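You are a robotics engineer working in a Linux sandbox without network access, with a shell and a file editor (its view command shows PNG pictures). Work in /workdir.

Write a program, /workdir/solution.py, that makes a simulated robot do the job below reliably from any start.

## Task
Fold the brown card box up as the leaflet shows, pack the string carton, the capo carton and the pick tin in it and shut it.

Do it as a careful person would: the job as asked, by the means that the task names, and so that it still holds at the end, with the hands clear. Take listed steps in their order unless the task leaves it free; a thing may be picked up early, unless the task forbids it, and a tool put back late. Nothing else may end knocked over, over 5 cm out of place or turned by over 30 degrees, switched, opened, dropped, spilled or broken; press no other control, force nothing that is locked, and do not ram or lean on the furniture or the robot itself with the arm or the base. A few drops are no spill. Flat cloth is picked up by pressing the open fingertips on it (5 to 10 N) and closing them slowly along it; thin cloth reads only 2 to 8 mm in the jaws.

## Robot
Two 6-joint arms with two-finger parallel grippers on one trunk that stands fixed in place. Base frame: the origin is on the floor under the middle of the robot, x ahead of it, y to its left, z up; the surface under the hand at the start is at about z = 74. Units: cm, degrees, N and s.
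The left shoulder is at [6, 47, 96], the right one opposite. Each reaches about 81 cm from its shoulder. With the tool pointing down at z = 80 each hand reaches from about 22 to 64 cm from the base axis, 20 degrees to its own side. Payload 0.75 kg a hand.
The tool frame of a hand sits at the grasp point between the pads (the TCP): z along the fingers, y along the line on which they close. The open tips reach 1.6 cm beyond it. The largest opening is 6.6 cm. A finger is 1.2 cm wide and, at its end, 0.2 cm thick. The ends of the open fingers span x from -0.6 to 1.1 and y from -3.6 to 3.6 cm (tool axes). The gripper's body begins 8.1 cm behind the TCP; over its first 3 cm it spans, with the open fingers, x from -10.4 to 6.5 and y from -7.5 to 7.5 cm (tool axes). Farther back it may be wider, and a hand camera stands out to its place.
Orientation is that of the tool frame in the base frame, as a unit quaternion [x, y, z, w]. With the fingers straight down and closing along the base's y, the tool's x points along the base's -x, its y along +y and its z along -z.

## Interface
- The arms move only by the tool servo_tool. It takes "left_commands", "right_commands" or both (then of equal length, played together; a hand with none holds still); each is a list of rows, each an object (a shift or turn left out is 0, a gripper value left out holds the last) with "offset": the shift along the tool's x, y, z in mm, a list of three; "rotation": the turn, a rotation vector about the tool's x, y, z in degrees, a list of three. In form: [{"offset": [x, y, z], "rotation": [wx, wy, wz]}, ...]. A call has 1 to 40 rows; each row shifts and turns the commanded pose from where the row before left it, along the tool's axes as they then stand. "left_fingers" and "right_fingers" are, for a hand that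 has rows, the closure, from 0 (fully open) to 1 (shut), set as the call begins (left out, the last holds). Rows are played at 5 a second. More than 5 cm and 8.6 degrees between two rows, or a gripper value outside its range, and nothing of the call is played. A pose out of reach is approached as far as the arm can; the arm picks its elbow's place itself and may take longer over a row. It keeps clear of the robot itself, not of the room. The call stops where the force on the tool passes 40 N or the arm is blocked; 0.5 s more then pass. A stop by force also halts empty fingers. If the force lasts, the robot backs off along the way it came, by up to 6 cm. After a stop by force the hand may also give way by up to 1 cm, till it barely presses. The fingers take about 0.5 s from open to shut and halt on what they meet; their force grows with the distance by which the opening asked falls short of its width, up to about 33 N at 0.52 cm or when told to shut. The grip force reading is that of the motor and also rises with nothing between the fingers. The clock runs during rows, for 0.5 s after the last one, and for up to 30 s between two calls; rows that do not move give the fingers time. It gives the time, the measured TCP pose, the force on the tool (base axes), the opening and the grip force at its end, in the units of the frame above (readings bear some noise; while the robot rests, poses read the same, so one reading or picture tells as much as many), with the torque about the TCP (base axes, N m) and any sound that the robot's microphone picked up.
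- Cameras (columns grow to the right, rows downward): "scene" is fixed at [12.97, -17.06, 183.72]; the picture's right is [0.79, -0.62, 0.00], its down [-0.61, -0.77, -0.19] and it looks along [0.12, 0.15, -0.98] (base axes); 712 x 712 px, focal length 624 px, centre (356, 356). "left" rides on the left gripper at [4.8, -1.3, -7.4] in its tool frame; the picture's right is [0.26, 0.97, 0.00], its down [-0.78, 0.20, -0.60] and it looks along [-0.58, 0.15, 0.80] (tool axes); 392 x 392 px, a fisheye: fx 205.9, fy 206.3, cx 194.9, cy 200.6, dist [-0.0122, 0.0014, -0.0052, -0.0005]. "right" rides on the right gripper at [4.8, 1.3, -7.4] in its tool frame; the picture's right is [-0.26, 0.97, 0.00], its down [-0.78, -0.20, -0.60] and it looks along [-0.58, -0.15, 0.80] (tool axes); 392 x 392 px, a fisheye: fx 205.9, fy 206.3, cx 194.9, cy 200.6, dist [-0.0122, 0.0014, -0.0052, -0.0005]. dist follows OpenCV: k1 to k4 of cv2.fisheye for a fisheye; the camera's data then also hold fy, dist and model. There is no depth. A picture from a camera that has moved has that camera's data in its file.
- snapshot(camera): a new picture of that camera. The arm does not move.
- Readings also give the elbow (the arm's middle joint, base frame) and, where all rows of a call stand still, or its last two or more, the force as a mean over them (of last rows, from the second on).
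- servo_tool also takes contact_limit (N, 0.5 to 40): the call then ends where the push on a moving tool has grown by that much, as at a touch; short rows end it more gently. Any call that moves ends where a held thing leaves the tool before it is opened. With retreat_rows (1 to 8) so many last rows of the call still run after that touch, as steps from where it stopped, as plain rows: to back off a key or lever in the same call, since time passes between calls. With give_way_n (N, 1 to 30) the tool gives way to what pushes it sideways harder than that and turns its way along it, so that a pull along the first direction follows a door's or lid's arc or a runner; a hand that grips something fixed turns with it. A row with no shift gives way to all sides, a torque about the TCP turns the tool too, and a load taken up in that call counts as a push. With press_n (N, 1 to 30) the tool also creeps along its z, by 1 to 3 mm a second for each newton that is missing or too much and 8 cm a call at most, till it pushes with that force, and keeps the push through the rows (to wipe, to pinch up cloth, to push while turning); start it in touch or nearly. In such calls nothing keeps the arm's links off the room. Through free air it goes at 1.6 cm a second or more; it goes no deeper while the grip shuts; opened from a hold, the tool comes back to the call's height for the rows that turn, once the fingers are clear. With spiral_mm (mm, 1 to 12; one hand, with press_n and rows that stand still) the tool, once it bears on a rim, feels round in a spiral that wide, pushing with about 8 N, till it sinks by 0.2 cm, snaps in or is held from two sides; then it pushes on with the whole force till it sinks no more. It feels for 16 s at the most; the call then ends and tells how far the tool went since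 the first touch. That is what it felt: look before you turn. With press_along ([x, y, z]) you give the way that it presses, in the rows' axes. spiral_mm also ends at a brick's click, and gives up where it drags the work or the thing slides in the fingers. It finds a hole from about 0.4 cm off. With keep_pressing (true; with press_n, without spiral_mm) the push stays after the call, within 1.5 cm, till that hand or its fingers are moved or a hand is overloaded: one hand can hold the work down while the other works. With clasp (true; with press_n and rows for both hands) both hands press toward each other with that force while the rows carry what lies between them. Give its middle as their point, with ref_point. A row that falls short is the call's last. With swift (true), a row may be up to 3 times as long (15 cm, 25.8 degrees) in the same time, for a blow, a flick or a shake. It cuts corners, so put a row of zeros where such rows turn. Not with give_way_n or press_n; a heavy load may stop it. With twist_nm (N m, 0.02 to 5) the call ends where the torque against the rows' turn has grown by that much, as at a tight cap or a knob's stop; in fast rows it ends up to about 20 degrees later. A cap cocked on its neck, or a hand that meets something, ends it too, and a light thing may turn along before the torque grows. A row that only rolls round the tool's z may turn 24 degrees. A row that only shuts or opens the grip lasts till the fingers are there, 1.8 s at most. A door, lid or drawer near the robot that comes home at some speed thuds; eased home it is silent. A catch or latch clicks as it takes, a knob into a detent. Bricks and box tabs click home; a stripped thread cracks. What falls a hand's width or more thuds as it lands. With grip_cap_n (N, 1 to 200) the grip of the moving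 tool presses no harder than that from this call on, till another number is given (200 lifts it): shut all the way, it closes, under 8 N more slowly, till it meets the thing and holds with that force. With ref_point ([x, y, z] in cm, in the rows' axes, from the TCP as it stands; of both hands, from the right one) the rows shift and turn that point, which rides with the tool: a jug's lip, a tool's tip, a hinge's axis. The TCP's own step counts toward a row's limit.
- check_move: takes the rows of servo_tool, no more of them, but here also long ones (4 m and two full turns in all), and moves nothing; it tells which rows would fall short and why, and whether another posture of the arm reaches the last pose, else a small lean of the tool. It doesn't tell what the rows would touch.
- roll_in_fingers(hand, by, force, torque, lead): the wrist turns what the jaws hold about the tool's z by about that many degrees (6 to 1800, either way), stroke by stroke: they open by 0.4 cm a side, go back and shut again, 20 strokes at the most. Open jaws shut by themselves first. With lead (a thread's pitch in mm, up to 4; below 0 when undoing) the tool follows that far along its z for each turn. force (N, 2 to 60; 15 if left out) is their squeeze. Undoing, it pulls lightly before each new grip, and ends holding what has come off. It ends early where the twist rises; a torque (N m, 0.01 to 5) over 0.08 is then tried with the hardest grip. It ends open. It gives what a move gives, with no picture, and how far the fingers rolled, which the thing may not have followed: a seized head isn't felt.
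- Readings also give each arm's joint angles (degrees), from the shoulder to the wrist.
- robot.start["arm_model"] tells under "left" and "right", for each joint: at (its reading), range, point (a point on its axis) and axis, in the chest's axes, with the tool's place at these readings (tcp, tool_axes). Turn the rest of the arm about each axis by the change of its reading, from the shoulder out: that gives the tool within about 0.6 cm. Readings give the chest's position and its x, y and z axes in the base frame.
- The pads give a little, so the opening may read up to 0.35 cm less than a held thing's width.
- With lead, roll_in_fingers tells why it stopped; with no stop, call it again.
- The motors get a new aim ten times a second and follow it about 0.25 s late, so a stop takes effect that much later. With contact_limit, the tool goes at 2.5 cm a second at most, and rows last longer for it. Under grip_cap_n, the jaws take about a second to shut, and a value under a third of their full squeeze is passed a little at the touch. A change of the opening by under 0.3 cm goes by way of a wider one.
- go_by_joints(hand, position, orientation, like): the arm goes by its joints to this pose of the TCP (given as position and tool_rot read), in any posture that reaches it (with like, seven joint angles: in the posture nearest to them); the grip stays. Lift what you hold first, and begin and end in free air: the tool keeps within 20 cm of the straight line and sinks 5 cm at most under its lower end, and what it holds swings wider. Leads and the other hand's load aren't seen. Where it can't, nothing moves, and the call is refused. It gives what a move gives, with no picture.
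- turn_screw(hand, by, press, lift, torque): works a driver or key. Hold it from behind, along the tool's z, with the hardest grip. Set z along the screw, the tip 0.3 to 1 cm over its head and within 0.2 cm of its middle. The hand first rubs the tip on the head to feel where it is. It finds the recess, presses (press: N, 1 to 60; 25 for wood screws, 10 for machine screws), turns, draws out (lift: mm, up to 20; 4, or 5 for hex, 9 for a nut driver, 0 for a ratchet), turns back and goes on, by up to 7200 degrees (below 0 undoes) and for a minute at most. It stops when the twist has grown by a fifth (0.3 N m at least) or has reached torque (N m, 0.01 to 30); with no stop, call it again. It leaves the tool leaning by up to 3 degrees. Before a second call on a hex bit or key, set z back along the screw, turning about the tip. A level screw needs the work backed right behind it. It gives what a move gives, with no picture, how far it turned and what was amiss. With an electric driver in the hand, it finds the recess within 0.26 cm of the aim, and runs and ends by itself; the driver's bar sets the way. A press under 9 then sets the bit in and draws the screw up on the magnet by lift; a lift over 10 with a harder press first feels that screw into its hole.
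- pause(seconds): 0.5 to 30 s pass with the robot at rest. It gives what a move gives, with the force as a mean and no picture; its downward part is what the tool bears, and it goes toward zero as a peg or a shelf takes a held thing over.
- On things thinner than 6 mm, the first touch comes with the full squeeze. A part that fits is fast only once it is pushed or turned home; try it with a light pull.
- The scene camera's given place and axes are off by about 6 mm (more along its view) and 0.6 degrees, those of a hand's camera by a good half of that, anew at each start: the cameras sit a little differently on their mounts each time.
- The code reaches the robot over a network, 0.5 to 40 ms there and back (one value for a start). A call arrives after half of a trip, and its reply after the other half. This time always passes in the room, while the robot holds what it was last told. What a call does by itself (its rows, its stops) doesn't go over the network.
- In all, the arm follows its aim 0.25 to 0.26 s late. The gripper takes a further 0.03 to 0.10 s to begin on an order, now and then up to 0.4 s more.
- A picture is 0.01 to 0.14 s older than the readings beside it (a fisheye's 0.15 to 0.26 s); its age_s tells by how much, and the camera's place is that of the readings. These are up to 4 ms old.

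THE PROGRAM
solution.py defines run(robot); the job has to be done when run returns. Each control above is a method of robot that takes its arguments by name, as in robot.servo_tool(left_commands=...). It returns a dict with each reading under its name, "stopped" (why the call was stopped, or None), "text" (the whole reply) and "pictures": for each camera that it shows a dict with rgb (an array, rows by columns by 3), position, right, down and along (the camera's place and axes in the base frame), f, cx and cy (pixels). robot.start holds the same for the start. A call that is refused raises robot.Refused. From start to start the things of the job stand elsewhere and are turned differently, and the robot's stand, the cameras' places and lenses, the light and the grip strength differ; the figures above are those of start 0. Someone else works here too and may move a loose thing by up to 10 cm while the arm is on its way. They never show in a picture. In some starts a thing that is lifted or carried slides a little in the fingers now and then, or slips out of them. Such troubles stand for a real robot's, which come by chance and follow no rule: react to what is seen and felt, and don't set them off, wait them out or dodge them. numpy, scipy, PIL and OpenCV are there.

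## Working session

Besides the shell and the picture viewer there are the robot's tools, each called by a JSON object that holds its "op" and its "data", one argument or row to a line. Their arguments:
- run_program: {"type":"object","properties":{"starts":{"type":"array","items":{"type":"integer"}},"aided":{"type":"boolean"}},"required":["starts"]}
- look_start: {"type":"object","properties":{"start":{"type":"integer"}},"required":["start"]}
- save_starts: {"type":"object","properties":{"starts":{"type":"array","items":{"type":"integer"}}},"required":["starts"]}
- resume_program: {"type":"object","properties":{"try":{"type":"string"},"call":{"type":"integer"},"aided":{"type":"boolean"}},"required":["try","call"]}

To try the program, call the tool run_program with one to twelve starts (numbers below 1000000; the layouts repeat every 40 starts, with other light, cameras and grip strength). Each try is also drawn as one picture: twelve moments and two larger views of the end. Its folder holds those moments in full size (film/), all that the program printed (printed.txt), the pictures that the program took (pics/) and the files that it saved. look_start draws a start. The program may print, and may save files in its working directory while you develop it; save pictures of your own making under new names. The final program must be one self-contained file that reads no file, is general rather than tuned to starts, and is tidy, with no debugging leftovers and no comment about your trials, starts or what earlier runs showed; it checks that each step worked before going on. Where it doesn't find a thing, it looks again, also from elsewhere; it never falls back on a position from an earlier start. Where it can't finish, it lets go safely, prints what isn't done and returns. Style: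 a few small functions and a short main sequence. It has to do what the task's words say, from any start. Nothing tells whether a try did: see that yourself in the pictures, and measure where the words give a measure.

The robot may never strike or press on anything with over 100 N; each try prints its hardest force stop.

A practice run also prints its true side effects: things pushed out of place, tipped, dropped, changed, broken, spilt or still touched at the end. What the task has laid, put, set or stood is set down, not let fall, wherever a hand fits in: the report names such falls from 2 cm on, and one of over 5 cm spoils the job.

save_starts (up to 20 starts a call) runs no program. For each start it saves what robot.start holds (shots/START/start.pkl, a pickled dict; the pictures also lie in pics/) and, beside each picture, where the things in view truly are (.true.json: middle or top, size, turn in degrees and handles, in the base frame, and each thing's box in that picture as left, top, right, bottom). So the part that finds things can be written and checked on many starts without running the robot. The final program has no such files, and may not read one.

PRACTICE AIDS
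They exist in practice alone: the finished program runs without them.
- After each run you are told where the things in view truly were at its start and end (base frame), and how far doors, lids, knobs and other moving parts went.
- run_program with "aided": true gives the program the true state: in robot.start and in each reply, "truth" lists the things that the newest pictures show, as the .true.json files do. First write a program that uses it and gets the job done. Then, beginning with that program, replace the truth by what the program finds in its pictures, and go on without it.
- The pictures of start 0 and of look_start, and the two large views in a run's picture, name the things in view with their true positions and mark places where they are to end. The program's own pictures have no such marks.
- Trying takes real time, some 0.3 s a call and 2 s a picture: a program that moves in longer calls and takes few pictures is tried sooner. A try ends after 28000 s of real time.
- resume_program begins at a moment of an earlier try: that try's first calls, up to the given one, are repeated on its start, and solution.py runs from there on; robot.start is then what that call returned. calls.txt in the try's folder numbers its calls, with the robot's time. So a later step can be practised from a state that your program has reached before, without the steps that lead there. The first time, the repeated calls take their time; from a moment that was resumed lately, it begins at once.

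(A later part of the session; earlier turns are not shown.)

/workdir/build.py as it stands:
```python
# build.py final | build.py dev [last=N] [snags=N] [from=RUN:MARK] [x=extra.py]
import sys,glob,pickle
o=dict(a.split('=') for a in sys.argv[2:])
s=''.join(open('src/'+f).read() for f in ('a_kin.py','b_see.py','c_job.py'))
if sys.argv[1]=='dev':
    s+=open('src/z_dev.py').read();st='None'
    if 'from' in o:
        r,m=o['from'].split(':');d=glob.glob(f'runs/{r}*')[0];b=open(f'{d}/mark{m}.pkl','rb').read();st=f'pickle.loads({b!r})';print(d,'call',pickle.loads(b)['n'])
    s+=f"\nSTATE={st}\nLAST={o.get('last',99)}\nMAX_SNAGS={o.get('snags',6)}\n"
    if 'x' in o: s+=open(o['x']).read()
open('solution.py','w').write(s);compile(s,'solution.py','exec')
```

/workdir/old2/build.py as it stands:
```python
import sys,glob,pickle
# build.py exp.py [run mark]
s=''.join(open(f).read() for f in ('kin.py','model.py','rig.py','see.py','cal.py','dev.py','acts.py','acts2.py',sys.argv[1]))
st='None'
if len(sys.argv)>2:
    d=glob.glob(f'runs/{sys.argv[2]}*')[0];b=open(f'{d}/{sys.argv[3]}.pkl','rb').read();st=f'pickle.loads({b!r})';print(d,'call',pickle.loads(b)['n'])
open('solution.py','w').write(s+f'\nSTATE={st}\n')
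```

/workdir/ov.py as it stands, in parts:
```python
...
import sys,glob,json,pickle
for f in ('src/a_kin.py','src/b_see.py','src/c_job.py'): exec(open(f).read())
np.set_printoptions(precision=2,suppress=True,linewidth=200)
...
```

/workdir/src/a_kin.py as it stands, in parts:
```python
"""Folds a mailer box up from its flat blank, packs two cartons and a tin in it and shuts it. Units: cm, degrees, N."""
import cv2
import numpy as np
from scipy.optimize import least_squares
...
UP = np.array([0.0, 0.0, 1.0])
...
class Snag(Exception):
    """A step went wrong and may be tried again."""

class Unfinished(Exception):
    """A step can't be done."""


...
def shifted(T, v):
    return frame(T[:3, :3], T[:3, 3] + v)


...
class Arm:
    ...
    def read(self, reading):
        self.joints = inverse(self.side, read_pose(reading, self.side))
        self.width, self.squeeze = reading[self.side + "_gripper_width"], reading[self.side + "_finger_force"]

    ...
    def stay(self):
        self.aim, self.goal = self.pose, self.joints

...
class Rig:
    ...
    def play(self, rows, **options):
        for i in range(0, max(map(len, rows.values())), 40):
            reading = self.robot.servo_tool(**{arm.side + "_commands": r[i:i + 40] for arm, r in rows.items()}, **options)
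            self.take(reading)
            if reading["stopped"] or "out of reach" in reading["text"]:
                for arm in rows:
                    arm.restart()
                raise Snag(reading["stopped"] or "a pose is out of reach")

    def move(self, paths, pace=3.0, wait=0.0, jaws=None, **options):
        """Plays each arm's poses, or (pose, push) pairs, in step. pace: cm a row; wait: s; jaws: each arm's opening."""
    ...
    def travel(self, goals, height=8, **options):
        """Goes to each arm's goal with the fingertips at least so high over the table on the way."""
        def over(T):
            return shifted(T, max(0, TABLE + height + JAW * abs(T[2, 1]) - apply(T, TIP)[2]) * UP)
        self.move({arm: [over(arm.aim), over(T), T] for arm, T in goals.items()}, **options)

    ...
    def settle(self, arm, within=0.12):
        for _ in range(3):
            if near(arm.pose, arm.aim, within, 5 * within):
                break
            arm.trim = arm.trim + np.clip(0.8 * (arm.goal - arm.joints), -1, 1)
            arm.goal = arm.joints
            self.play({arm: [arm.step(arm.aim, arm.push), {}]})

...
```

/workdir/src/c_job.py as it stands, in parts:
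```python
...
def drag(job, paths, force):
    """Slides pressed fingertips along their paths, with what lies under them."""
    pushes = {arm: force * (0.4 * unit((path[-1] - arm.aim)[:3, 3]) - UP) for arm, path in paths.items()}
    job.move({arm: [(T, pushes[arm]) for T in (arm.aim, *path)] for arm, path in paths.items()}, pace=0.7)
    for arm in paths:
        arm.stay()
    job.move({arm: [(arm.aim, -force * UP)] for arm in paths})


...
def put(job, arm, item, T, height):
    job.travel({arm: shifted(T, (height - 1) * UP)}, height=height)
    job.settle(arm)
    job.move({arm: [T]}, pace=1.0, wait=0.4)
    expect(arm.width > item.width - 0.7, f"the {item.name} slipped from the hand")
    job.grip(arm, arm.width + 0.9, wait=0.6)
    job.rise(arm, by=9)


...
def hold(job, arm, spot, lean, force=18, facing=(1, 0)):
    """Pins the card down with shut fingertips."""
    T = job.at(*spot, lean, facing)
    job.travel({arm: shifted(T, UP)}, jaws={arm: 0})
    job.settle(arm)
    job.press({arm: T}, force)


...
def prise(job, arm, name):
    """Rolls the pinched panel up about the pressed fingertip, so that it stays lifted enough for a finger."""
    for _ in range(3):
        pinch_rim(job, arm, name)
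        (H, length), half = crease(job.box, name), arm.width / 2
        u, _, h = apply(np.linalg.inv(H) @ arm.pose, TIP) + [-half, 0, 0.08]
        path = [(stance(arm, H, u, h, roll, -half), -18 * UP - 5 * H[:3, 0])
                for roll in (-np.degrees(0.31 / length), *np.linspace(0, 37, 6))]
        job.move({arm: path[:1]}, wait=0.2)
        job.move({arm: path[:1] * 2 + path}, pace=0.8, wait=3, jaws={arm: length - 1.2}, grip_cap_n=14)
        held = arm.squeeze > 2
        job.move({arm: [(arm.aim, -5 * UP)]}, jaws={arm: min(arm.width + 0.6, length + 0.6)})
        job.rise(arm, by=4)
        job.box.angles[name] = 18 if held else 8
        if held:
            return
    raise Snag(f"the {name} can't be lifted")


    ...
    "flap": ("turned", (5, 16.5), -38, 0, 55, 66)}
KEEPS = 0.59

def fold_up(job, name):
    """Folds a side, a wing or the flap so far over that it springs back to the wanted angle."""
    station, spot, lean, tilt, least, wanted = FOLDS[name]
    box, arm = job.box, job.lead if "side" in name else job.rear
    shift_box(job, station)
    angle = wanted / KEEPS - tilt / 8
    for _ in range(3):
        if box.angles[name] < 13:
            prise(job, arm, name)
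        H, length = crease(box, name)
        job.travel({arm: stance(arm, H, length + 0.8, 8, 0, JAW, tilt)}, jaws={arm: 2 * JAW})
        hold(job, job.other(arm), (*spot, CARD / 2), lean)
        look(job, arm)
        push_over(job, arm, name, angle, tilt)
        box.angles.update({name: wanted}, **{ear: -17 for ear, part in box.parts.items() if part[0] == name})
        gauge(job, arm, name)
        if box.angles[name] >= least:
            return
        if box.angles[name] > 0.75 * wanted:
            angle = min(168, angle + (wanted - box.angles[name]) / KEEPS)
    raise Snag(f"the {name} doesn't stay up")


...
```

{"op": "run_program", "data": {
  "starts": [32],
  "aided": true
}}

```text
start 32: the program ran to its end; ended at 352 s after 191 calls; force stops 0; side effects: none; picture: runs/051_start32/film.png
truly, at the start (base frame, cm): brown card box middle [35.5, 6.3, 74.1], turned 168.0 degrees; string carton middle [36.6, -40.9, 74.8], turned -72.0 degrees; brown card box inside top [35.5, 6.1, 74.3], turned 168.0 degrees; capo carton middle [50.9, -27.3, 74.8], turned -43.0 degrees; pick tin middle [30.6, 34.7, 74.8], turned -61.0 degrees; brown card box front wall middle [37.8, 17.4, 74.1], turned to -0.0 degrees (shut 90.0, open 0.0); brown card box right side middle [23.5, 8.8, 74.1], turned to 0.0 degrees (shut 90.0, open 0.0); brown card box wall top middle [38.4, 20.3, 74.1], turned to -0.0 degrees (shut 90.0, open 0.0); brown card box right front ear middle [25.8, 19.8, 74.1], turned to -0.0 degrees (shut 90.0, open 0.0); brown card box back wall middle [33.2, -4.8, 74.1], turned to -0.0 degrees (shut 90.0, open 0.0); brown card box left side middle [47.6, 3.8, 74.1], turned to 0.0 degrees (shut 90.0, open 0.0); brown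 card box inner wall middle [39.0, 23.2, 74.1], turned to -0.0 degrees (shut 90.0, open 0.0); brown card box lid middle [31.0, -15.4, 74.1], turned to 0.0 degrees (shut 90.0, open 0.0); brown card box left front ear middle [49.8, 14.8, 74.1], turned to -0.0 degrees (shut 90.0, open 0.0); brown card box right lid wing middle [19.9, -13.5, 74.1], turned to 0.0 degrees (shut 90.0, open 0.0); brown card box right back ear middle [21.2, -2.3, 74.1], turned to 0.0 degrees (shut 90.0, open 0.0)
truly, at the end (base frame, cm): brown card box middle [38.8, 1.6, 74.2], turned 174.0 degrees; string carton middle [36.6, -40.9, 74.8], turned -72.0 degrees; brown card box inside top [38.8, 1.5, 74.3], turned 174.0 degrees; capo carton middle [51.7, -40.6, 74.8], turned 0.0 degrees; pick tin middle [30.6, 34.7, 74.8], turned -61.0 degrees; brown card box left side middle [48.6, 0.6, 76.8], turned to 85.1 degrees (shut 90.0, open 0.0); brown card box right side middle [28.9, 2.7, 76.8], turned to 84.4 degrees (shut 90.0, open 0.0); brown card box front wall middle [40.0, 12.9, 74.2], turned to -0.0 degrees (shut 90.0, open 0.0); brown card box left front ear middle [50.4, 11.7, 76.7], turned to -11.2 degrees (shut 90.0, open 0.0); brown card box right front ear middle [29.7, 13.9, 76.7], turned to -8.5 degrees (shut 90.0, open 0.0); brown card box wall top middle [40.3, 15.9, 74.2], turned to -0.0 degrees (shut 90.0, open 0.0); brown card box inner wall middle [40.6, 18.8, 74.1], turned to 0.0 degrees (shut 90.0, open 0.0); brown card box back wall middle [37.6, -9.6, 74.1], turned to 0.0 degrees (shut 90.0, open 0.0); brown card box left back ear middle [48.0, -10.6, 76.7], turned to -11.2 degrees (shut 90.0, open 0.0); brown card box right back ear middle [27.3, -8.4, 76.7], turned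 to -8.5 degrees (shut 90.0, open 0.0); brown card box lid flap middle [35.3, -30.7, 74.2], turned to 0.1 degrees (shut 90.0, open 0.0)
truly, parts that move: brown card box front wall turns from 90 (shut) to 0 (open) degrees: -0 at the start, -0 to 0.3 on the way, -0 at the end; brown card box right side turns from 90 (shut) to 0 (open) degrees: 0 at the start, 0 to 143.9 on the way, 84.4 at the end; brown card box wall top turns from 90 (shut) to 0 (open) degrees: -0 at the start, -0 to -0 on the way, -0 at the end; brown card box right front ear turns from 90 (shut) to 0 (open) degrees: -0 at the start, -21.4 to 0.1 on the way, -8.5 at the end; brown card box back wall turns from 90 (shut) to 0 (open) degrees: -0 at the start, -0.1 to 0.2 on the way, 0 at the end; brown card box left side turns from 90 (shut) to 0 (open) degrees: 0 at the start, 0 to 146.9 on the way, 85.1 at the end; brown card box inner wall turns from 90 (shut) to 0 (open) degrees: -0 at the start, -0 to 0.1 on the way, 0 at the end; brown card box lid turns from 90 (shut) to 0 (open) degrees: 0 at the start, -0.2 to 0.1 on the way, -0 at the end
```

```bash
cd /workdir; ./B
```

```text
== runs/051_start32
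DONE 0 calibrate call 52 t103 real89
[ 0.67  0.02  0.11 -0.65 -0.22  0.51] [-0.05 -0.03  0.04] [-0.54 -0.19  0.49  0.37  1.55  0.97] [-0.02 -0.02  0.07]
DONE 1 make_room call 66 t129 real108
  ! 100 stopped in row 17 (left hand): the held thing left the tool; the commanded pose is now the measured one
  SNAG 100 Snag('stopped in row 17 (left hand): the held thing left the tool; the commanded pose is now the measured one') ['fold_up:936', 'prise:890', 'move:258']
143 LOOK gauge:956 n=493 moved[-0.31 -0.02  1.01] err[-0.45 -0.38 -1.03] fs 86.9/85.4 cpu1.9 
DONE 2 fold_up far side call 143 t257 real227
190 LOOK gauge:956 n=494 moved[-0.35 -0.36 -0.44] err[-0.41 -0.4  -0.76] ns 84.5/84.4 cpu1.7 
DONE 3 fold_up near side call 190 t351 real316
END ns=84 nfe=-8 fs=85 ffe=-11 nbe=-8 fbe=-11
```

```bash
cd /workdir; ./L 051 1; ./L 051 2; ./L 051 3
```

```text
--- 1 make_room
54 LOOK make_room:822 n=447 moved[ 0.08 -0.04 -0.05] err[-0.39 -0.36 -0.34] cpu0.9 
53 locate string carton scene True [ 35.78 -41.45  74.85] 107 err [-0.82 -0.55] -1
53 locate capo carton scene True [ 50.2  -27.94  74.85] 137 err [-0.7  -0.64] 0
53 locate pick tin scene True [30.53 34.29 74.85] 0 err [-0.07 -0.41] 61
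55 pick:784 R[-23.6  26.83  8.29][-20.22 32.53  8.31] e[-0.05 -0.11 -0.06] F[7 5 2] w6.63/0  
56 locate capo carton right True [ 50.2  -27.73  74.85] 137 err [-0.7  -0.43] 0
57 pick:786 R[-23.61 26.73  2.88][-20.21 32.42  2.89] e[-0.09 -0.01 0.03] F[0 0 2] w6.63/0  
58 pick:788 R[-23.59 26.75  0.17][-20.2  32.45  0.2] e[-0.08 0.  -0.17] F[2 1 1] w6.63/0  
59 pick:789 R[-22.77 27.98 -0.05][-20.76 31.36 -0.01] e[0.04 0.07 -0.39] F[5 4 2] w3.93/18  
60 put:794 R[-25.14 40.61  2.64][-25.98 44.45  2.65] e[-0.12 0.15 -0.21] F[-1 -1 2] w3.93/18   capo[ 51.8 -40.8  77.5]y0
61 settle:284 R[-24.76 40.55  2.63][-25.61 44.39  2.61] e[0.23 0.09 -0.24] F[-1 -1 -5] w3.93/18   capo[ 51.5 -40.7  77.5]y1t1
62 settle:284 R[-25.26 40.47  2.97][-26.1  44.31  2.98] e[-0.24 0.01 0.11] F[-1 1 -5] w3.93/18   capo[ 52.  -40.7  77.9]y0
63 settle:284 R[-25.19 40.41  2.95][-26.02 44.25  2.95] e[-0.16 -0.05 0.1] F[-7 -3 -4] w3.93/18  
64 put:796 R[-24.99 40.43  0.39][-25.83 44.27  0.39] e[0.03 -0.03 0.03] F[-1 0 3] w3.93/18   capo[ 51.7 -40.6  75.3]y0
65 put:798 R[-24.86 39.95  0.37][-25.88 44.67  0.36] e[0.07 -0.07 0.01] F[1 1 3] w4.83/0   capo[ 51.7 -40.6  74.8]y0
66 rise:295 R[-24.97 39.58  9.64][-26.01 44.3  9.62] e[-0.12 -0.37 0.27] F[-1 0 -4] w4.83/0  
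DONE 1 make_room call 66 t129 real108
--- 2 fold_up far side
67 withdraw:576 R[-1.25 30.84 24.23][-2.28 35.56 24.21] e[0.16 0.02 0.36] F[-1 -1 -4] w4.83/0  
69 LOOK shift_box:727 n=434 moved[ 0.  0. -0.] err[-0.38 -0.36 -0.34] cpu0.7 
70 shift_box:732 L[-0.08 -4.39 1.17] e[-0.08 0.1  0.03] F[-1 2 2] w0.00/16 R[-3.01 25.82 1.38] e[-0.  -0.18 0.24] F[-1 0 2] w0.00/16  
71 press:287 L[0.12 -4.58 0.16] e[0.12 -0.07 0.02] F[5 -3 9] w0.00/16 R[-2.87 26.02 0.15] e[0.13 0.01 0.01] F[0 1 8] w0.00/16  
72 press:290 L[0.11 -4.57 0.15] e[-0.01 0.01 -0.01] F[0 -1 13] w0.00/16 R[-2.87 26.01 0.13] e[0.  -0.01 -0.02] F[-1 1 14] w0.00/16  
74 LOOK shift_box:735 n=273 moved[-0.03  0.    0.07] err[-0.41 -0.36 -0.27] cpu1.2 
75 drag:717 L[-0.15 -2.26 0.14] e[-0.62 -0.6 -0.02] F[6 -12 15] w0.00/16 R[-5.91 28.58 0.16] e[-0.09 0.14 0.] F[2 -2 2] w0.00/16   box(35.6,4.1,171,0)
76 drag:720 L[-0.16 -2.23 0.13] e[-0.02 0.04 -0.01] F[8 -7 16] w0.00/16 R[-5.93 28.63 0.16] e[-0.02 0.05 0.] F[-2 -2 0] w0.00/16   box(35.6,4.0,171,0)
78 LOOK shift_box:735 n=245 moved[ 0.5   0.65 -3.51] err[-0.4  -0.35 -0.51] cpu0.9 
79 drag:717 L[0.08 -4.16 0.14] e[-0.7 -0.49 0.] F[-1 -8 12] w0.00/16 R[-4.99 26.97 0.14] e[0.38 -0.15 -0.02] F[7 3 14] w0.00/16   box(35.7,3.8,172,0)
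80 drag:720 L[0.08 -4.16 0.13] e[-0.  0.01 -0.01] F[9 -8 16] w0.00/16 R[-5.  26.95 0.15] e[-0.02 -0.02 0.] F[4 5 10] w0.00/16  
82 LOOK shift_box:735 n=246 moved[ 0.58  0.45 -2.4 ] err[-0.42 -0.35 -0.4 ] cpu1.0 
83 drag:717 L[0.27 -4.1  0.15] e[-0.51 -0.3  0.01] F[-10  2  4] w0.00/16 R[-4.76 27.  0.16] e[0.2 -0.21 0.02] F[9 3 13] w0.00/16   box(35.6,3.7,173,0)
84 drag:720 L[0.32 -4.08 0.15] e[0.05 0.02 0.] F[-2 2 3] w0.00/16 R[-4.79 26.98 0.16] e[-0.04 -0.03 -0.01] F[5 6 13] w0.00/16  
86 LOOK shift_box:735 n=242 moved[ 0.47  0.28 -1.35] err[-0.43 -0.42 -0.35] cpu1.2 
87 rise:295 L[0.16 -4.17 2.21] e[0.  0.09 0.06] F[-2 2 -3] w0.00/16 R[-4.44 26.82 2.22] e[-0.06 -0.06 0.06] F[0 0 -5] w0.00/16   box(35.5,3.7,173,0)
88 withdraw:576 L[7.85 -22.83 24.12] e[-0.31 0.03 0.26] F[-5 4 1] w0.00/16 R[1.12 30.73 24.08] e[-0.14 0.04 0.22] F[-1 -1 -3] w0.00/16  
89 pinch_rim:870 L[-15.63 -5.64  6.5][-9.07 -5.62 6.53] e[-0.03 -0.13 -0.49] F[3 -3 1] w6.56/0  
91 LOOK pinch_rim:871 n=413 moved[-0.04  0.04  0.05] err[-0.38 -0.38 -0.31] cpu1.0 
92 pinch_rim:874 L[-15.85 -5.21  0.74][-9.29 -5.24 0.9] e[-0.18 0.27 -0.01] F[12 -7 2] w6.56/0  
93 settle:284 L[-15.34 -5.5  0.62][-8.78 -5.5  0.87] e[0.31 0.  -0.1] F[-15 11 -4] w6.56/0  
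94 settle:284 L[-15.61 -5.68  0.64][-9.06 -5.68 0.86] e[0.04 -0.18 -0.08] F[13 -7 2] w6.56/0  
95 settle:284 L[-15.78 -5.6  0.69][-9.23 -5.57 0.91] e[-0.14 -0.09 -0.03] F[9 -5 2] w6.56/0  
96 press:287 L[-15.89 -5.63 -0.11][-9.31 -5.6  0.12] e[-0.23 -0.11 -0.03] F[14 -10  8] w6.58/1   box(35.6,3.7,173,0)
97 press:290 L[-15.92 -5.62 -0.13][-9.34 -5.58 0.1] e[-0.03 0.02 -0.02] F[-7 5 14] w6.58/1  
98 pinch_rim:877 L[-15.35 -5.47 -0.06][-9.76 -5.45 0.13] e[0.05 0.16 0.03] F[6 -3 14] w5.59/8   box(35.9,3.6,173,0)
99 prise:889 L[-15.34 -5.46 -0.15][-9.94 -5.44 0.11] e[-0.08 0.05 0.03] F[-12  5 22] w5.41/5  
  ! 100 stopped in row 17 (left hand): the held thing left the tool; the commanded pose is now the measured one
100 prise:890 L[-13.32 -5.45  2.58][-10.04 -5.39  0.2] e[0. 0. 0.] F[2 -3 2] w4.06/0  fs=10 box(35.8,3.5,173,0)
  SNAG 100 Snag('stopped in row 17 (left hand): the held thing left the tool; the commanded pose is now the measured one') ['fold_up:936', 'prise:890', 'move:258']
101 back_off:1144 L[-14.1  -5.45  3.3][-9.91 -5.36 0.22] e[-0.31 0.01 0.36] F[-2 3 3] w5.20/0   box(35.7,3.5,173,0)
102 back_off:1146 L[-11.45 -5.64  9.64][-7.18 -5.53 6.58] e[-0.14 -0.18 -0.28] F[-6 7 -4] w5.26/0   box(35.5,3.5,174,0)
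103 back_off:1147 L[8.29 -25.39 24.03][7.64 -20.17 24.02] e[-0.13 0.06 0.17] F[-6 3 1] w5.26/0  
105 back_off:1144 R[1.15 30.01 24.43][1.  31.21 24.42] e[0.  -0.01 0.01] F[-1 0 0] w1.21/0  
106 back_off:1146 R[1.15 30.01 24.43][1.  31.21 24.42] e[0.  -0.01 0.01] F[-1 -1 -1] w1.21/0  
107 back_off:1147 R[1.37 30.19 23.63][1.22 31.39 23.63] e[0.08 0.06 -0.23] F[-1 0 2] w1.21/0  
110 LOOK shift_box:727 n=327 moved[-0.02 -0.17  0.63] err[-0.39 -0.35 -0.68] cpu1.0 
111 pinch_rim:870 L[-15.48 -5.73  6.62][-8.96 -5.74 6.67] e[0.1 -0.23 -0.36] F[5 -5 2] w6.52/0  
113 LOOK pinch_rim:871 n=336 moved[ 0.04 -0.   -0.09] err[-0.35 -0.35 -0.77] cpu1.0 
114 pinch_rim:874 L[-15.61 -5.48  0.62][-9.1 -5.51 0.78] e[0.03 -0.  -0.13] F[13 -8 2] w6.52/0  
115 settle:284 L[-15.61 -5.42  0.72][-9.09 -5.4  0.98] e[0.01 0.1 0.01] F[13 -9 2] w6.52/0  
116 press:287 L[-15.8  -5.34 -0.08][-9.28 -5.31 0.12] e[-0.17 0.17 -0.02] F[-12  9  7] w6.53/0  
117 press:290 L[-15.85 -5.36 -0.12][-9.27 -5.3  0.12] e[-0.03 -0.  -0.02] F[-2 2 12] w6.59/1  
118 pinch_rim:877 L[-15.1  -5.29 -0.13][-9.71 -5.24 0.1] e[0.12 0.05 -0.03] F[3 -1 13] w5.39/4   box(35.8,3.5,174,0)
119 prise:889 L[-15.1  -5.29 -0.15][-9.87 -5.26 0.12] e[-0.08 0.22 0.08] F[-12  7 21] w5.23/1  
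120 prise:890 L[-13.67 -5.32  3.16][-9.73 -5.22 0.23] e[0.15 0.24 0.02] F[-3 1 16] w4.91/11  fs=50 box(35.7,3.4,174,0)
121 prise:892 L[-13.95 -5.21  3.52][-9.62 -5.18 0.27] e[0.07 0.31 0.21] F[3 -1 3] w5.41/0  fs=24 box(35.6,3.4,174,0)
122 rise:295 L[-14.06 -5.44  7.09][-9.65 -5.39 3.8] e[-0.08 -0.19 -0.45] F[0 0 -5] w5.50/0   box(35.5,3.5,175,0)
123 fold_up:938 L[-16.09 -5.52  7.99][-9.49 -5.54 8.03] e[-0.3 -0.03 0.01] F[10 -5 1] w6.60/0  
124 hold:862 R[2.11 5.39 1.1] e[0.1 -0.11 -0.04] F[-1 -1 3] w0.00/16  
125 settle:284 R[2.13 5.47 0.99] e[0.12 -0.03 -0.16] F[-2 -6 -3] w0.00/16  
126 settle:284 R[1.84 5.75 0.95] e[-0.15 0.23 -0.18] F[0 0 -4] w0.00/16  
127 settle:284 R[2.03 5.37 1.28] e[0.02 -0.13 0.13] F[0 0 -4] w0.00/16  
128 press:287 R[1.96 5.45 0.19] e[-0.04 -0.05 0.05] F[3 5 6] w0.00/16  
129 press:290 R[1.93 5.4 0.13] e[-0.03 -0.06 -0.06] F[4 6 22] w0.00/15   box(35.6,3.5,175,0)
131 LOOK fold_up:940 n=417 moved[ 0.01 -0.01  0.73] err[-0.44 -0.36 -1.03] cpu1.1 
132 push_over:910 L[-15.98 -5.57  0.75][-9.38 -5.57 0.79] e[-0.44 -0.07 0.17] F[-2 1 2] w6.60/0  
133 push_over:911 L[-6.87 -5.34 2.98][-0.27 -5.33 2.94] e[-0.65 0.15 0.47] F[-5 0 6] w6.60/0  fs=134 box(35.5,3.7,175,0)
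134 settle:284 L[-6.82 -5.31 2.85][-0.22 -5.27 2.79] e[-0.6  0.2  0.33] F[-9 3 2] w6.60/0  fs=136 ffe=-3 fbe=-3
135 settle:284 L[-6.58 -5.52 2.89][0.01 -5.49 2.8] e[-0.36 -0.01 0.35] F[-13  5  1] w6.60/0  fs=138 ffe=-7 fbe=-7
136 settle:284 L[-6.36 -5.54 2.59][0.24 -5.55 2.56] e[-0.15 -0.05 0.08] F[-4 -1 12] w6.60/0  fs=143 ffe=-16 fbe=-16
137 push_over:913 L[-6.21 -5.51 2.39][0.39 -5.54 2.41] e[-0.01 -0.03 -0.09] F[-7 0 11] w6.60/1  fs=147 ffe=-28 fbe=-28
138 push_over:915 L[-12.33 -5.39  4.06][-5.73 -5.42 4.09] e[-0.05 0.09 -0.18] F[8 -5 2] w6.60/0  fs=86 ffe=-11 fbe=-11
139 rise:295 L[-12.54 -5.14  7.99][-5.94 -5.22 8.06] e[-0.22 0.23 -0.05] F[0 1 -4] w6.60/0  
140 rise:295 R[2.02 5.03 2.41] e[-0.02 -0.16 0.28] F[-2 -4 -5] w0.00/16   box(35.3,3.5,176,0)
141 gauge:955 L[-3.48 -3.7 12.26][3.12 -3.66 12.26] e[-0.18 0.32 0.26] F[-1 1 -3] w6.60/0 R[1.66 30.62 23.97] e[-0.3  0.1  0.11] F[-3 -2 -1] w0.00/16  
143 LOOK gauge:956 n=493 moved[-0.31 -0.02  1.01] err[-0.45 -0.38 -1.03] fs 86.9/85.4 cpu1.9 
DONE 2 fold_up far side call 143 t257 real227
--- 3 fold_up near side
144 withdraw:576 L[6.81 -26.49 24.19][6.23 -19.92 24.18] e[-0.4  0.16 0.33] F[-5 4 1] w6.60/0  
146 LOOK shift_box:727 n=413 moved[ 0.02 -0.01 -0.01] err[-0.43 -0.39 -1.04] cpu1.2 
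147 shift_box:732 L[-0.48 -4.14 1.33] e[-0.48 0.36 0.19] F[-1 0 3] w0.00/11 R[0.07 25.99 1.33] e[0.07 0.01 0.19] F[-1 -1 3] w0.00/16  
148 press:287 L[-0.27 -4.38 0.12] e[-0.28 0.13 -0.02] F[-3 0 10] w0.00/11 R[0.2 26.15 0.14] e[0.2  0.14 -0.] F[0 0 7] w0.00/16  
149 press:290 L[-0.27 -4.38 0.12] e[-0.01 0.02 -0.01] F[7 -8 15] w0.00/11 R[0.2 26.15 0.12] e[-0.  0.  -0.02] F[0 -1 11] w0.00/15  
151 LOOK shift_box:735 n=268 moved[-0.01 -0.    0.04] err[-0.45 -0.39 -1.  ] cpu1.4 
152 drag:717 L[-4.3 -3.2  0.14] e[-0.  0.22 0.02] F[12 -7 11] w0.00/12 R[-3.47 27.31 0.13] e[-0.19 0.19 -0.01] F[8 3 9] w0.00/16   box(38.8,2.2,175,0)
153 drag:720 L[-4.3 -3.19 0.14] e[-0.01 0.02 -0.] F[10 -9 14] w0.00/12 R[-3.48 27.31 0.13] e[-0.02 -0.01 -0.01] F[5 2 8] w0.00/16  
155 LOOK shift_box:735 n=245 moved[-0.33 -0.04  0.18] err[-0.43 -0.44 -0.82] cpu1.5 
156 rise:295 L[-0.91 -3.94 2.37] e[-0.29 0.29 0.23] F[-5 6 -3] w0.00/11 R[-0.4 26.34 2.43] e[-0.16 0.07 0.31] F[0 -1 -5] w0.00/16   box(38.8,2.1,175,0)
157 withdraw:576 L[10.85 -23.97 24.1] e[-0.05 0.28 0.24] F[-4 4 1] w0.00/11 R[5.22 29.35 24.28] e[-0.2 -0.1  0.42] F[-1 0 -3] w0.00/16  
158 pinch_rim:870 L[8.8 -5.26 7.09][15.44 -5.23 7.13] e[-0.21 0.26 0.11] F[1 -1 3] w6.64/0  
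160 LOOK pinch_rim:871 n=492 moved[ 0.   -0.04 -0.  ] err[-0.42 -0.37 -0.82] cpu0.8 
161 pinch_rim:874 L[8.78 -5.27 1.01][15.42 -5.21 0.83] e[-0.28 0.26 0.09] F[-2 0 2] w6.64/0  
162 settle:284 L[9.01 -5.44 0.86][15.64 -5.42 0.66] e[-0.05 0.07 -0.07] F[-5 7 -4] w6.64/0  
163 press:287 L[9.12 -5.52 0.14][15.69 -5.53 -0.09] e[0.04 -0.02 -0.01] F[-2 1 10] w6.57/0  
164 press:290 L[9.13 -5.53 0.14][15.72 -5.56 -0.1] e[0.02 -0.02 -0.01] F[2 -4 14] w6.59/0  
165 pinch_rim:877 L[9.47 -5.53 0.14][15.08 -5.58 -0.09] e[-0.12 -0.02 -0.01] F[1 -4 14] w5.62/8   box(38.7,2.2,175,0)
166 prise:889 L[9.6 -5.56 0.18][15.04 -5.58 -0.11] e[0.05 -0.06 0.09] F[3 2 19] w5.45/6  
167 prise:890 L[9.57 -5.43 0.31][13.48 -5.47 3.2] e[-0.16 0.06 -0.03] F[9 -3 22] w4.86/20  ns=39 box(39.0,1.9,174,0)
168 prise:892 L[9.52 -5.36 0.17][13.79 -5.4  3.42] e[-0.06 0.13 -0.] F[5 -5 8] w5.36/0  ns=17
169 rise:295 L[9.36 -5.41 3.98][13.75 -5.42 7.28] e[-0.1 -0.03 -0.16] F[-7 7 -4] w5.49/0  
170 fold_up:938 L[9.1 -5.38 7.95][15.67 -5.38 7.93] e[-0.11 0.12 -0.06] F[-5 5 -3] w6.57/0  
171 hold:862 R[-2.02 5.46 0.97] e[-0.02 -0.03 -0.17] F[-1 -1 3] w0.00/16  
172 settle:284 R[-1.94 5.65 1.19] e[0.06 0.15 0.05] F[-6 -8 -4] w0.00/16  
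173 settle:284 R[-2.02 5.35 1.32] e[-0.02 -0.15 0.18] F[4 5 2] w0.00/16  
174 settle:284 R[-1.97 5.33 1.26] e[0.02 -0.16 0.11] F[0 0 2] w0.00/16  
175 press:287 R[-1.9  5.58 0.2] e[0.09 0.08 0.06] F[3 4 6] w0.00/16   box(39.0,2.0,174,0)
176 press:290 R[-1.96 5.53 0.13] e[-0.06 -0.06 -0.07] F[-2 1 22] w0.00/16   box(39.1,2.0,174,0)
178 LOOK fold_up:940 n=394 moved[ 0.37 -0.16 -0.5 ] err[-0.36 -0.43 -0.32] cpu1.1 
179 push_over:910 L[9.15 -5.46 0.47][15.72 -5.5  0.47] e[0.18 0.02 -0.13] F[4 -4 4] w6.57/0  
180 push_over:911 L[0.08 -5.04 2.53][6.71 -5.12 2.6] e[0.47 0.43 0.07] F[12 -6 12] w6.63/0  ns=142 nfe=-16 nbe=-16
181 settle:284 L[0.02 -5.05 2.49][6.65 -5.12 2.54] e[0.42 0.41 0.02] F[1 4 8] w6.63/0  ns=144 nfe=-20 nbe=-20
182 settle:284 L[-0.01 -5.09 2.5][6.62 -5.11 2.52] e[0.4 0.4 0.02] F[4 5 2] w6.63/0  nfe=-21 nbe=-21
183 settle:284 L[-0.03 -5.07 2.52][6.6 -5.13 2.53] e[0.38 0.4 0.03] F[3 6 4] w6.63/0   box(39.2,2.0,174,0)
184 push_over:913 L[-0.08 -5.13 2.53][6.55 -5.19 2.54] e[0.33 0.34 0.04] F[6 5 4] w6.63/1  
185 push_over:915 L[5.63 -5.26 4.11][12.21 -5.29 4.1] e[-0.07 0.22 -0.14] F[-7 5 -5] w6.58/0  ns=84 nfe=-8 nbe=-8
186 rise:295 L[5.43 -5.  7.83][12.01 -5.06 7.84] e[-0.21 0.25 -0.27] F[0 -2 -5] w6.58/0  
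187 rise:295 R[-1.37 5.76 1.73] e[0.34 0.4 -0.37] F[0 0 -5] w0.00/15   box(38.8,1.6,174,0)
188 gauge:955 L[-3.3 -3.87 11.92][3.28 -3.86 11.93] e[-0.01 0.15 -0.08] F[8 -8 -1] w6.58/0 R[5.44 29.55 23.99] e[-0.1  0.18 0.13] F[-3 -4 -1] w0.00/16  
190 LOOK gauge:956 n=494 moved[-0.35 -0.36 -0.44] err[-0.41 -0.4  -0.76] ns 84.5/84.4 cpu1.7 
DONE 3 fold_up near side call 190 t351 real316
END ns=84 nfe=-8 fs=85 ffe=-11 nbe=-8 fbe=-11
```

```bash
cd /workdir; python3 - <<'E'
p='src/c_job.py';s=open(p).read()
s=s.replace('''    job.move({arm: [(T, pushes[arm]) for T in (arm.aim, *path)] for arm, path in paths.items()}, pace=0.7)
    for arm in paths:
        arm.stay()
    job.move({arm: [(arm.aim, -force * UP)] for arm in paths})
''','''    job.move({arm: [(T, pushes[arm]) for T in (arm.aim, *path)] for arm, path in paths.items()}, pace=0.7)
''')
s=s.replace('''    job.travel({arm: shifted(T, UP)}, jaws={arm: 0})
    job.settle(arm)
''','''    job.travel({arm: shifted(T, UP)}, jaws={arm: 0})
    job.settle(arm, 0.25)
''')
s=s.replace('''    job.travel({arm: shifted(T, (height - 1) * UP)}, height=height)
    job.settle(arm)
''','''    job.travel({arm: shifted(T, (height - 1) * UP)}, height=height)
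    job.settle(arm, 0.3)
''')
s=s.replace('''        job.move({arm: path[:1] * 2 + path}, pace=0.8, wait=3, jaws={arm: length - 1.2}, grip_cap_n=14)
        held = arm.squeeze > 2
        job.move({arm: [(arm.aim, -5 * UP)]}, jaws={arm: min(arm.width + 0.6, length + 0.6)})
''','''        with suppress(Slip):
            job.move({arm: path[:1] * 2 + path}, pace=0.8, wait=3, jaws={arm: length - 1.2}, grip_cap_n=14)
        held = arm.squeeze > 2
        job.move({arm: [(arm.aim, -3 * UP)]}, jaws={arm: arm.width + 0.6})
''')
s=s.replace("angle = wanted / KEEPS - tilt / 8","angle = wanted / KEEPS").replace("KEEPS = 0.59","KEEPS = 0.585")
open(p,'w').write(s)
p='src/a_kin.py';s=open(p).read()
s=s.replace('''import cv2
''','''from contextlib import suppress

import cv2
''')
s=s.replace('''class Unfinished(''','''class Slip(Snag):
    """What the jaws held has left them."""


class Unfinished(''')
s=s.replace('''                raise Snag(reading["stopped"] or "a pose is out of reach")''','''                why = reading["stopped"] or "a pose is out of reach"
                raise Slip(why) if "left the tool" in why else Snag(why)''')
open(p,'w').write(s)
E
grep -n "stopped" -A6 old2/rig.py | head -30; python3 build.py dev snags=2
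```

```text
93:            if self.reading["stopped"] or "out of reach" in self.reading["text"]:
94-                for arm in rows:
95-                    arm.restart()
96-                return False
97-        return True
98-
99-    def move(self, paths, pace=3.0, wait=0, grip=None, **options):
```

{"op": "run_program", "data": {
  "starts": [32,1],
  "aided": true
}}

```text
start 32: the program ran to its end; ended at 615 s after 304 calls; force stops 0; side effects: order box is still touched; order box front is still touched; order box inner is still touched; picture: runs/052_start32/film.png
truly, at the start (base frame, cm): brown card box middle [35.5, 6.3, 74.1], turned 168.0 degrees; string carton middle [36.6, -40.9, 74.8], turned -72.0 degrees; brown card box inside top [35.5, 6.1, 74.3], turned 168.0 degrees; capo carton middle [50.9, -27.3, 74.8], turned -43.0 degrees; pick tin middle [30.6, 34.7, 74.8], turned -61.0 degrees; brown card box front wall middle [37.8, 17.4, 74.1], turned to -0.0 degrees (shut 90.0, open 0.0); brown card box right side middle [23.5, 8.8, 74.1], turned to 0.0 degrees (shut 90.0, open 0.0); brown card box wall top middle [38.4, 20.3, 74.1], turned to -0.0 degrees (shut 90.0, open 0.0); brown card box right front ear middle [25.8, 19.8, 74.1], turned to -0.0 degrees (shut 90.0, open 0.0); brown card box back wall middle [33.2, -4.8, 74.1], turned to -0.0 degrees (shut 90.0, open 0.0); brown card box left side middle [47.6, 3.8, 74.1], turned to 0.0 degrees (shut 90.0, open 0.0); brown card box inner wall middle [39.0, 23.2, 74.1], turned to -0.0 degrees (shut 90.0, open 0.0); brown card box lid middle [31.0, -15.4, 74.1], turned to 0.0 degrees (shut 90.0, open 0.0); brown card box left front ear middle [49.8, 14.8, 74.1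], turned to -0.0 degrees (shut 90.0, open 0.0); brown card box right lid wing middle [19.9, -13.5, 74.1], turned to 0.0 degrees (shut 90.0, open 0.0); brown card box right back ear middle [21.2, -2.3, 74.1], turned to 0.0 degrees (shut 90.0, open 0.0)
truly, at the end (base frame, cm): brown card box middle [39.3, 2.2, 74.1], turned 174.0 degrees; string carton middle [36.6, -40.9, 74.8], turned -72.0 degrees; brown card box inside top [39.3, 2.0, 74.3], turned 174.0 degrees; capo carton middle [51.6, -40.9, 74.8], turned 0.0 degrees; pick tin middle [30.6, 34.7, 74.8], turned -61.0 degrees; brown card box inner wall middle [40.1, 9.3, 76.9], turned to 63.9 degrees (shut 90.0, open 0.0); brown card box front wall middle [40.3, 10.8, 76.8], turned to 88.9 degrees (shut 90.0, open 0.0); brown card box wall top middle [40.2, 10.5, 79.4], turned to 96.1 degrees (shut 90.0, open 0.0); brown card box back wall middle [38.2, -9.1, 74.1], turned to 0.1 degrees (shut 90.0, open 0.0); brown card box left back ear middle [45.1, -6.9, 76.8], turned to 88.1 degrees (shut 90.0, open 0.0); brown card box right back ear middle [31.8, -5.5, 76.8], turned to 88.0 degrees (shut 90.0, open 0.0); brown card box left side middle [48.9, 1.1, 76.8], turned to 90.0 degrees (shut 90.0, open 0.0); brown card box right side middle [29.7, 3.2, 76.8], turned to 89.9 degrees (shut 90.0, open 0.0); brown card box lid middle [37.0, -19.9, 74.2], turned to -0.1 degrees (shut 90.0, open 0.0); brown card box left lid wing middle [48.2, -21.4, 74.2], turned to 0.2 degrees (shut 90.0, open 0.0); brown card box right lid wing middle [25.8, -19.0, 74.2], turned to 0.2 degrees (shut 90.0, open 0.0)
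truly, parts that move: brown card box front wall turns from 90 (shut) to 0 (open) degrees: -0 at the start, -2.3 to 90.6 on the way, 88.9 at the end; brown card box right side turns from 90 (shut) to 0 (open) degrees: 0 at the start, 0 to 154.1 on the way, 89.9 at the end; brown card box wall top turns from 90 (shut) to 0 (open) degrees: -0 at the start, -4 to 96.1 on the way, 96.1 at the end; brown card box right front ear turns from 90 (shut) to 0 (open) degrees: -0 at the start, -56 to 152 on the way, 89.6 at the end; brown card box back wall turns from 90 (shut) to 0 (open) degrees: -0 at the start, -0.5 to 0.3 on the way, 0.1 at the end; brown card box left side turns from 90 (shut) to 0 (open) degrees: 0 at the start, 0 to 145.6 on the way, 90 at the end; brown card box inner wall turns from 90 (shut) to 0 (open) degrees: -0 at the start, -0 to 65.1 on the way, 63.9 at the end; brown card box lid turns from 90 (shut) to 0 (open) degrees: 0 at the start, -0.2 to 0.7 on the way, -0.1 at the end

start 1: the program ran to its end; ended at 599 s after 297 calls; force stops 0; side effects: order box is still touched; order box front is still touched; order box inner is still touched; picture: runs/052_start1/film.png
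truly, at the start (base frame, cm): brown card box middle [41.7, 3.3, 74.1], turned 157.0 degrees; string carton middle [35.3, -41.7, 74.8], turned 155.0 degrees; brown card box inside top [41.7, 3.2, 74.3], turned 157.0 degrees; capo carton middle [63.2, -30.3, 74.8], turned -77.0 degrees; pick tin middle [44.2, 36.2, 74.8], turned -19.0 degrees; brown card box lid flap middle [29.2, -26.6, 74.1], turned to 0.0 degrees (shut 90.0, open 0.0); brown card box lid middle [33.2, -17.1, 74.1], turned to 0.0 degrees (shut 90.0, open 0.0); brown card box left lid wing middle [43.4, -21.7, 74.1], turned to 0.0 degrees (shut 90.0, open 0.0); brown card box right side middle [30.4, 8.1, 74.1], turned to 0.0 degrees (shut 90.0, open 0.0); brown card box right lid wing middle [22.7, -13.0, 74.1], turned to 0.0 degrees (shut 90.0, open 0.0); brown card box back wall middle [37.4, -7.1, 74.1], turned to -0.0 degrees (shut 90.0, open 0.0); brown card box right back ear middle [26.0, -2.3, 74.1], turned to 0.0 degrees (shut 90.0, open 0.0); brown card box left back ear middle [48.7, -11.8, 74.1], turned to 0.0 degrees (shut 90.0, open 0.0); brown card box right front ear middle [34.8, 18.5, 74.1], turned to -0.0 degrees (shut 90.0, open 0.0); brown card box front wall middle [46.1, 13.8, 74.1], turned to -0.0 degrees (shut 90.0, open 0.0); brown card box wall top middle [47.3, 16.5, 74.1], turned to -0.0 degrees (shut 90.0, open 0.0)
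truly, at the end (base frame, cm): brown card box middle [39.0, 1.7, 74.1], turned 175.0 degrees; string carton middle [35.3, -41.7, 74.8], turned 155.0 degrees; brown card box inside top [38.9, 1.5, 74.3], turned 175.0 degrees; capo carton middle [63.2, -30.3, 74.8], turned -77.0 degrees; pick tin middle [38.4, 41.4, 74.8], turned -19.0 degrees; brown card box left front ear middle [46.4, 9.4, 76.8], turned to 89.6 degrees (shut 90.0, open 0.0); brown card box inner wall middle [39.6, 8.7, 76.9], turned to 62.0 degrees (shut 90.0, open 0.0); brown card box wall top middle [39.7, 10.0, 79.4], turned to 96.8 degrees (shut 90.0, open 0.0); brown card box front wall middle [39.7, 10.4, 76.8], turned to 89.6 degrees (shut 90.0, open 0.0); brown card box back wall middle [37.9, -9.6, 74.1], turned to 0.2 degrees (shut 90.0, open 0.0); brown card box left back ear middle [44.9, -7.3, 76.8], turned to 87.4 degrees (shut 90.0, open 0.0); brown card box right back ear middle [31.5, -6.0, 76.8], turned to 89.1 degrees (shut 90.0, open 0.0); brown card box left side middle [48.6, 0.8, 76.8], turned to 90.2 degrees (shut 90.0, open 0.0); brown card box right side middle [29.3, 2.6, 76.8], turned to 90.0 degrees (shut 90.0, open 0.0); brown card box right front ear middle [33.0, 10.6, 76.8], turned to 89.6 degrees (shut 90.0, open 0.0); brown card box lid middle [36.9, -20.3, 74.2], turned to -0.2 degrees (shut 90.0, open 0.0)
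truly, parts that move: brown card box lid flap turns from 90 (shut) to 0 (open) degrees: 0 at the start, 0 to 0.3 on the way, 0.2 at the end; brown card box lid turns from 90 (shut) to 0 (open) degrees: 0 at the start, -0.4 to 0.4 on the way, -0.2 at the end; brown card box left lid wing turns from 90 (shut) to 0 (open) degrees: 0 at the start, 0 to 0.4 on the way, 0.3 at the end; brown card box right side turns from 90 (shut) to 0 (open) degrees: 0 at the start, 0 to 151.1 on the way, 90 at the end; brown card box right lid wing turns from 90 (shut) to 0 (open) degrees: 0 at the start, 0 to 0.2 on the way, 0.2 at the end; brown card box back wall turns from 90 (shut) to 0 (open) degrees: -0 at the start, -0.9 to 0.2 on the way, 0.2 at the end; brown card box right back ear turns from 90 (shut) to 0 (open) degrees: 0 at the start, -45 to 152 on the way, 89.1 at the end; brown card box left back ear turns from 90 (shut) to 0 (open) degrees: 0 at the start, -27.2 to 149 on the way, 87.4 at the end
```

```bash
cd /workdir; ./B 2
```

```text
== runs/052_start1
DONE 0 calibrate call 52 t105 real96
[-0.48 -0.26  0.24  3.38 -2.2  -2.01] [ 0.03  0.25 -0.06] [-0.62 -0.54  0.71  0.17  0.23  3.16] [ 0.04 -0.14 -0.02]
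DONE 1 make_room call 68 t137 real119
  SNAG 79 Snag("the box isn't where it should be") ['fold_up:937', 'shift_box:739', 'logged_look:1252']
  SNAG 97 Snag("the box isn't where it should be") ['fold_up:937', 'shift_box:739', 'logged_look:1252']
156 LOOK gauge:961 n=463 moved[-0.41 -0.08  1.1 ] err[ 0.28 -0.41 -0.43] fs 86.6/85.4 cpu1.9 
DONE 2 fold_up far side call 156 t281 real287
204 LOOK gauge:961 n=476 moved[-0.15 -0.13 -0.35] err[ 0.23 -0.54 -0.62] ns 89.7/88.6 cpu2.7 
DONE 3 fold_up near side call 204 t372 real383
DONE 4 fold_ears front call 236 t453 real466
DONE 5 fold_ears back call 265 t528 real544
268 LOOK close_front:1042 n=491 moved[0.   0.   0.01] err[ 0.19 -0.54 -0.31] front -0.2/0.0 top 0.1/-0.1 inner 0.1/0.1 cpu2.7 
  SNAG 296 Snag("the front wall isn't in the jaws") ['close_front:1049', 'roll_over_ears:1018', 'expect:588']
UNFINISHED dev: too many snags
END ns=90 nbe=89 fbe=87 nfe=90 front=90 top=97 inner=62 fs=90 ffe=90
== runs/052_start32
DONE 0 calibrate call 52 t103 real94
[ 0.81  0.08  0.18 -0.62 -0.25  0.88] [-0.03  0.04  0.11] [-0.41 -0.14  0.38  0.31  1.56  0.82] [-0.03 -0.09  0.07]
DONE 1 make_room call 63 t130 real113
109 LOOK gauge:961 n=476 moved[-0.51 -0.17  1.3 ] err[-0.53 -0.36 -0.71] fs 86.9/85.2 cpu1.8 
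DONE 2 fold_up far side call 109 t218 real207
154 LOOK gauge:961 n=505 moved[-0.1  -0.08 -0.15] err[-0.56 -0.43  0.13] ns 90.2/90.1 cpu2.2 
DONE 3 fold_up near side call 154 t310 real299
DONE 4 fold_ears front call 185 t386 real370
DONE 5 fold_ears back call 219 t461 real451
222 LOOK close_front:1042 n=427 moved[-0.    0.    0.01] err[-0.49 -0.38 -0.57] front 0.5/-0.6 top -0.5/0.2 inner -0.6/0.3 cpu2.4 
  SNAG 254 Snag("the front wall isn't in the jaws") ['close_front:1049', 'roll_over_ears:1018', 'expect:588']
  ! 255 left hand out of reach, approached as far as the arm can: row 1 (row 1: the arm can't take that pose from this posture; short by 0.0 cm and 3.0 degrees)
  ! 256 right hand out of reach, approached as far as the arm can: row 1 (row 1: the arm can't take that pose from this posture; short by 0.0 cm and 4.0 degrees)
  SNAG 259 Snag("the box isn't where it should be") ['close_front:1041', 'shift_box:731', 'logged_look:1252']
284 LOOK close_front:1042 n=338 moved[ 0.08 -0.06 -0.17] err[-0.43 -0.39  0.02] front 47.3/49.1 top 21.7/52.0 inner 68.0/34.2 cpu3.6 
  SNAG 303 Snag("the front wall isn't in the jaws") ['close_front:1049', 'roll_over_ears:1018', 'expect:588']
UNFINISHED dev: too many snags
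END front=89 ns=90 top=96 nfe=90 fs=90 inner=64 ffe=89 nbe=88 fbe=88
```

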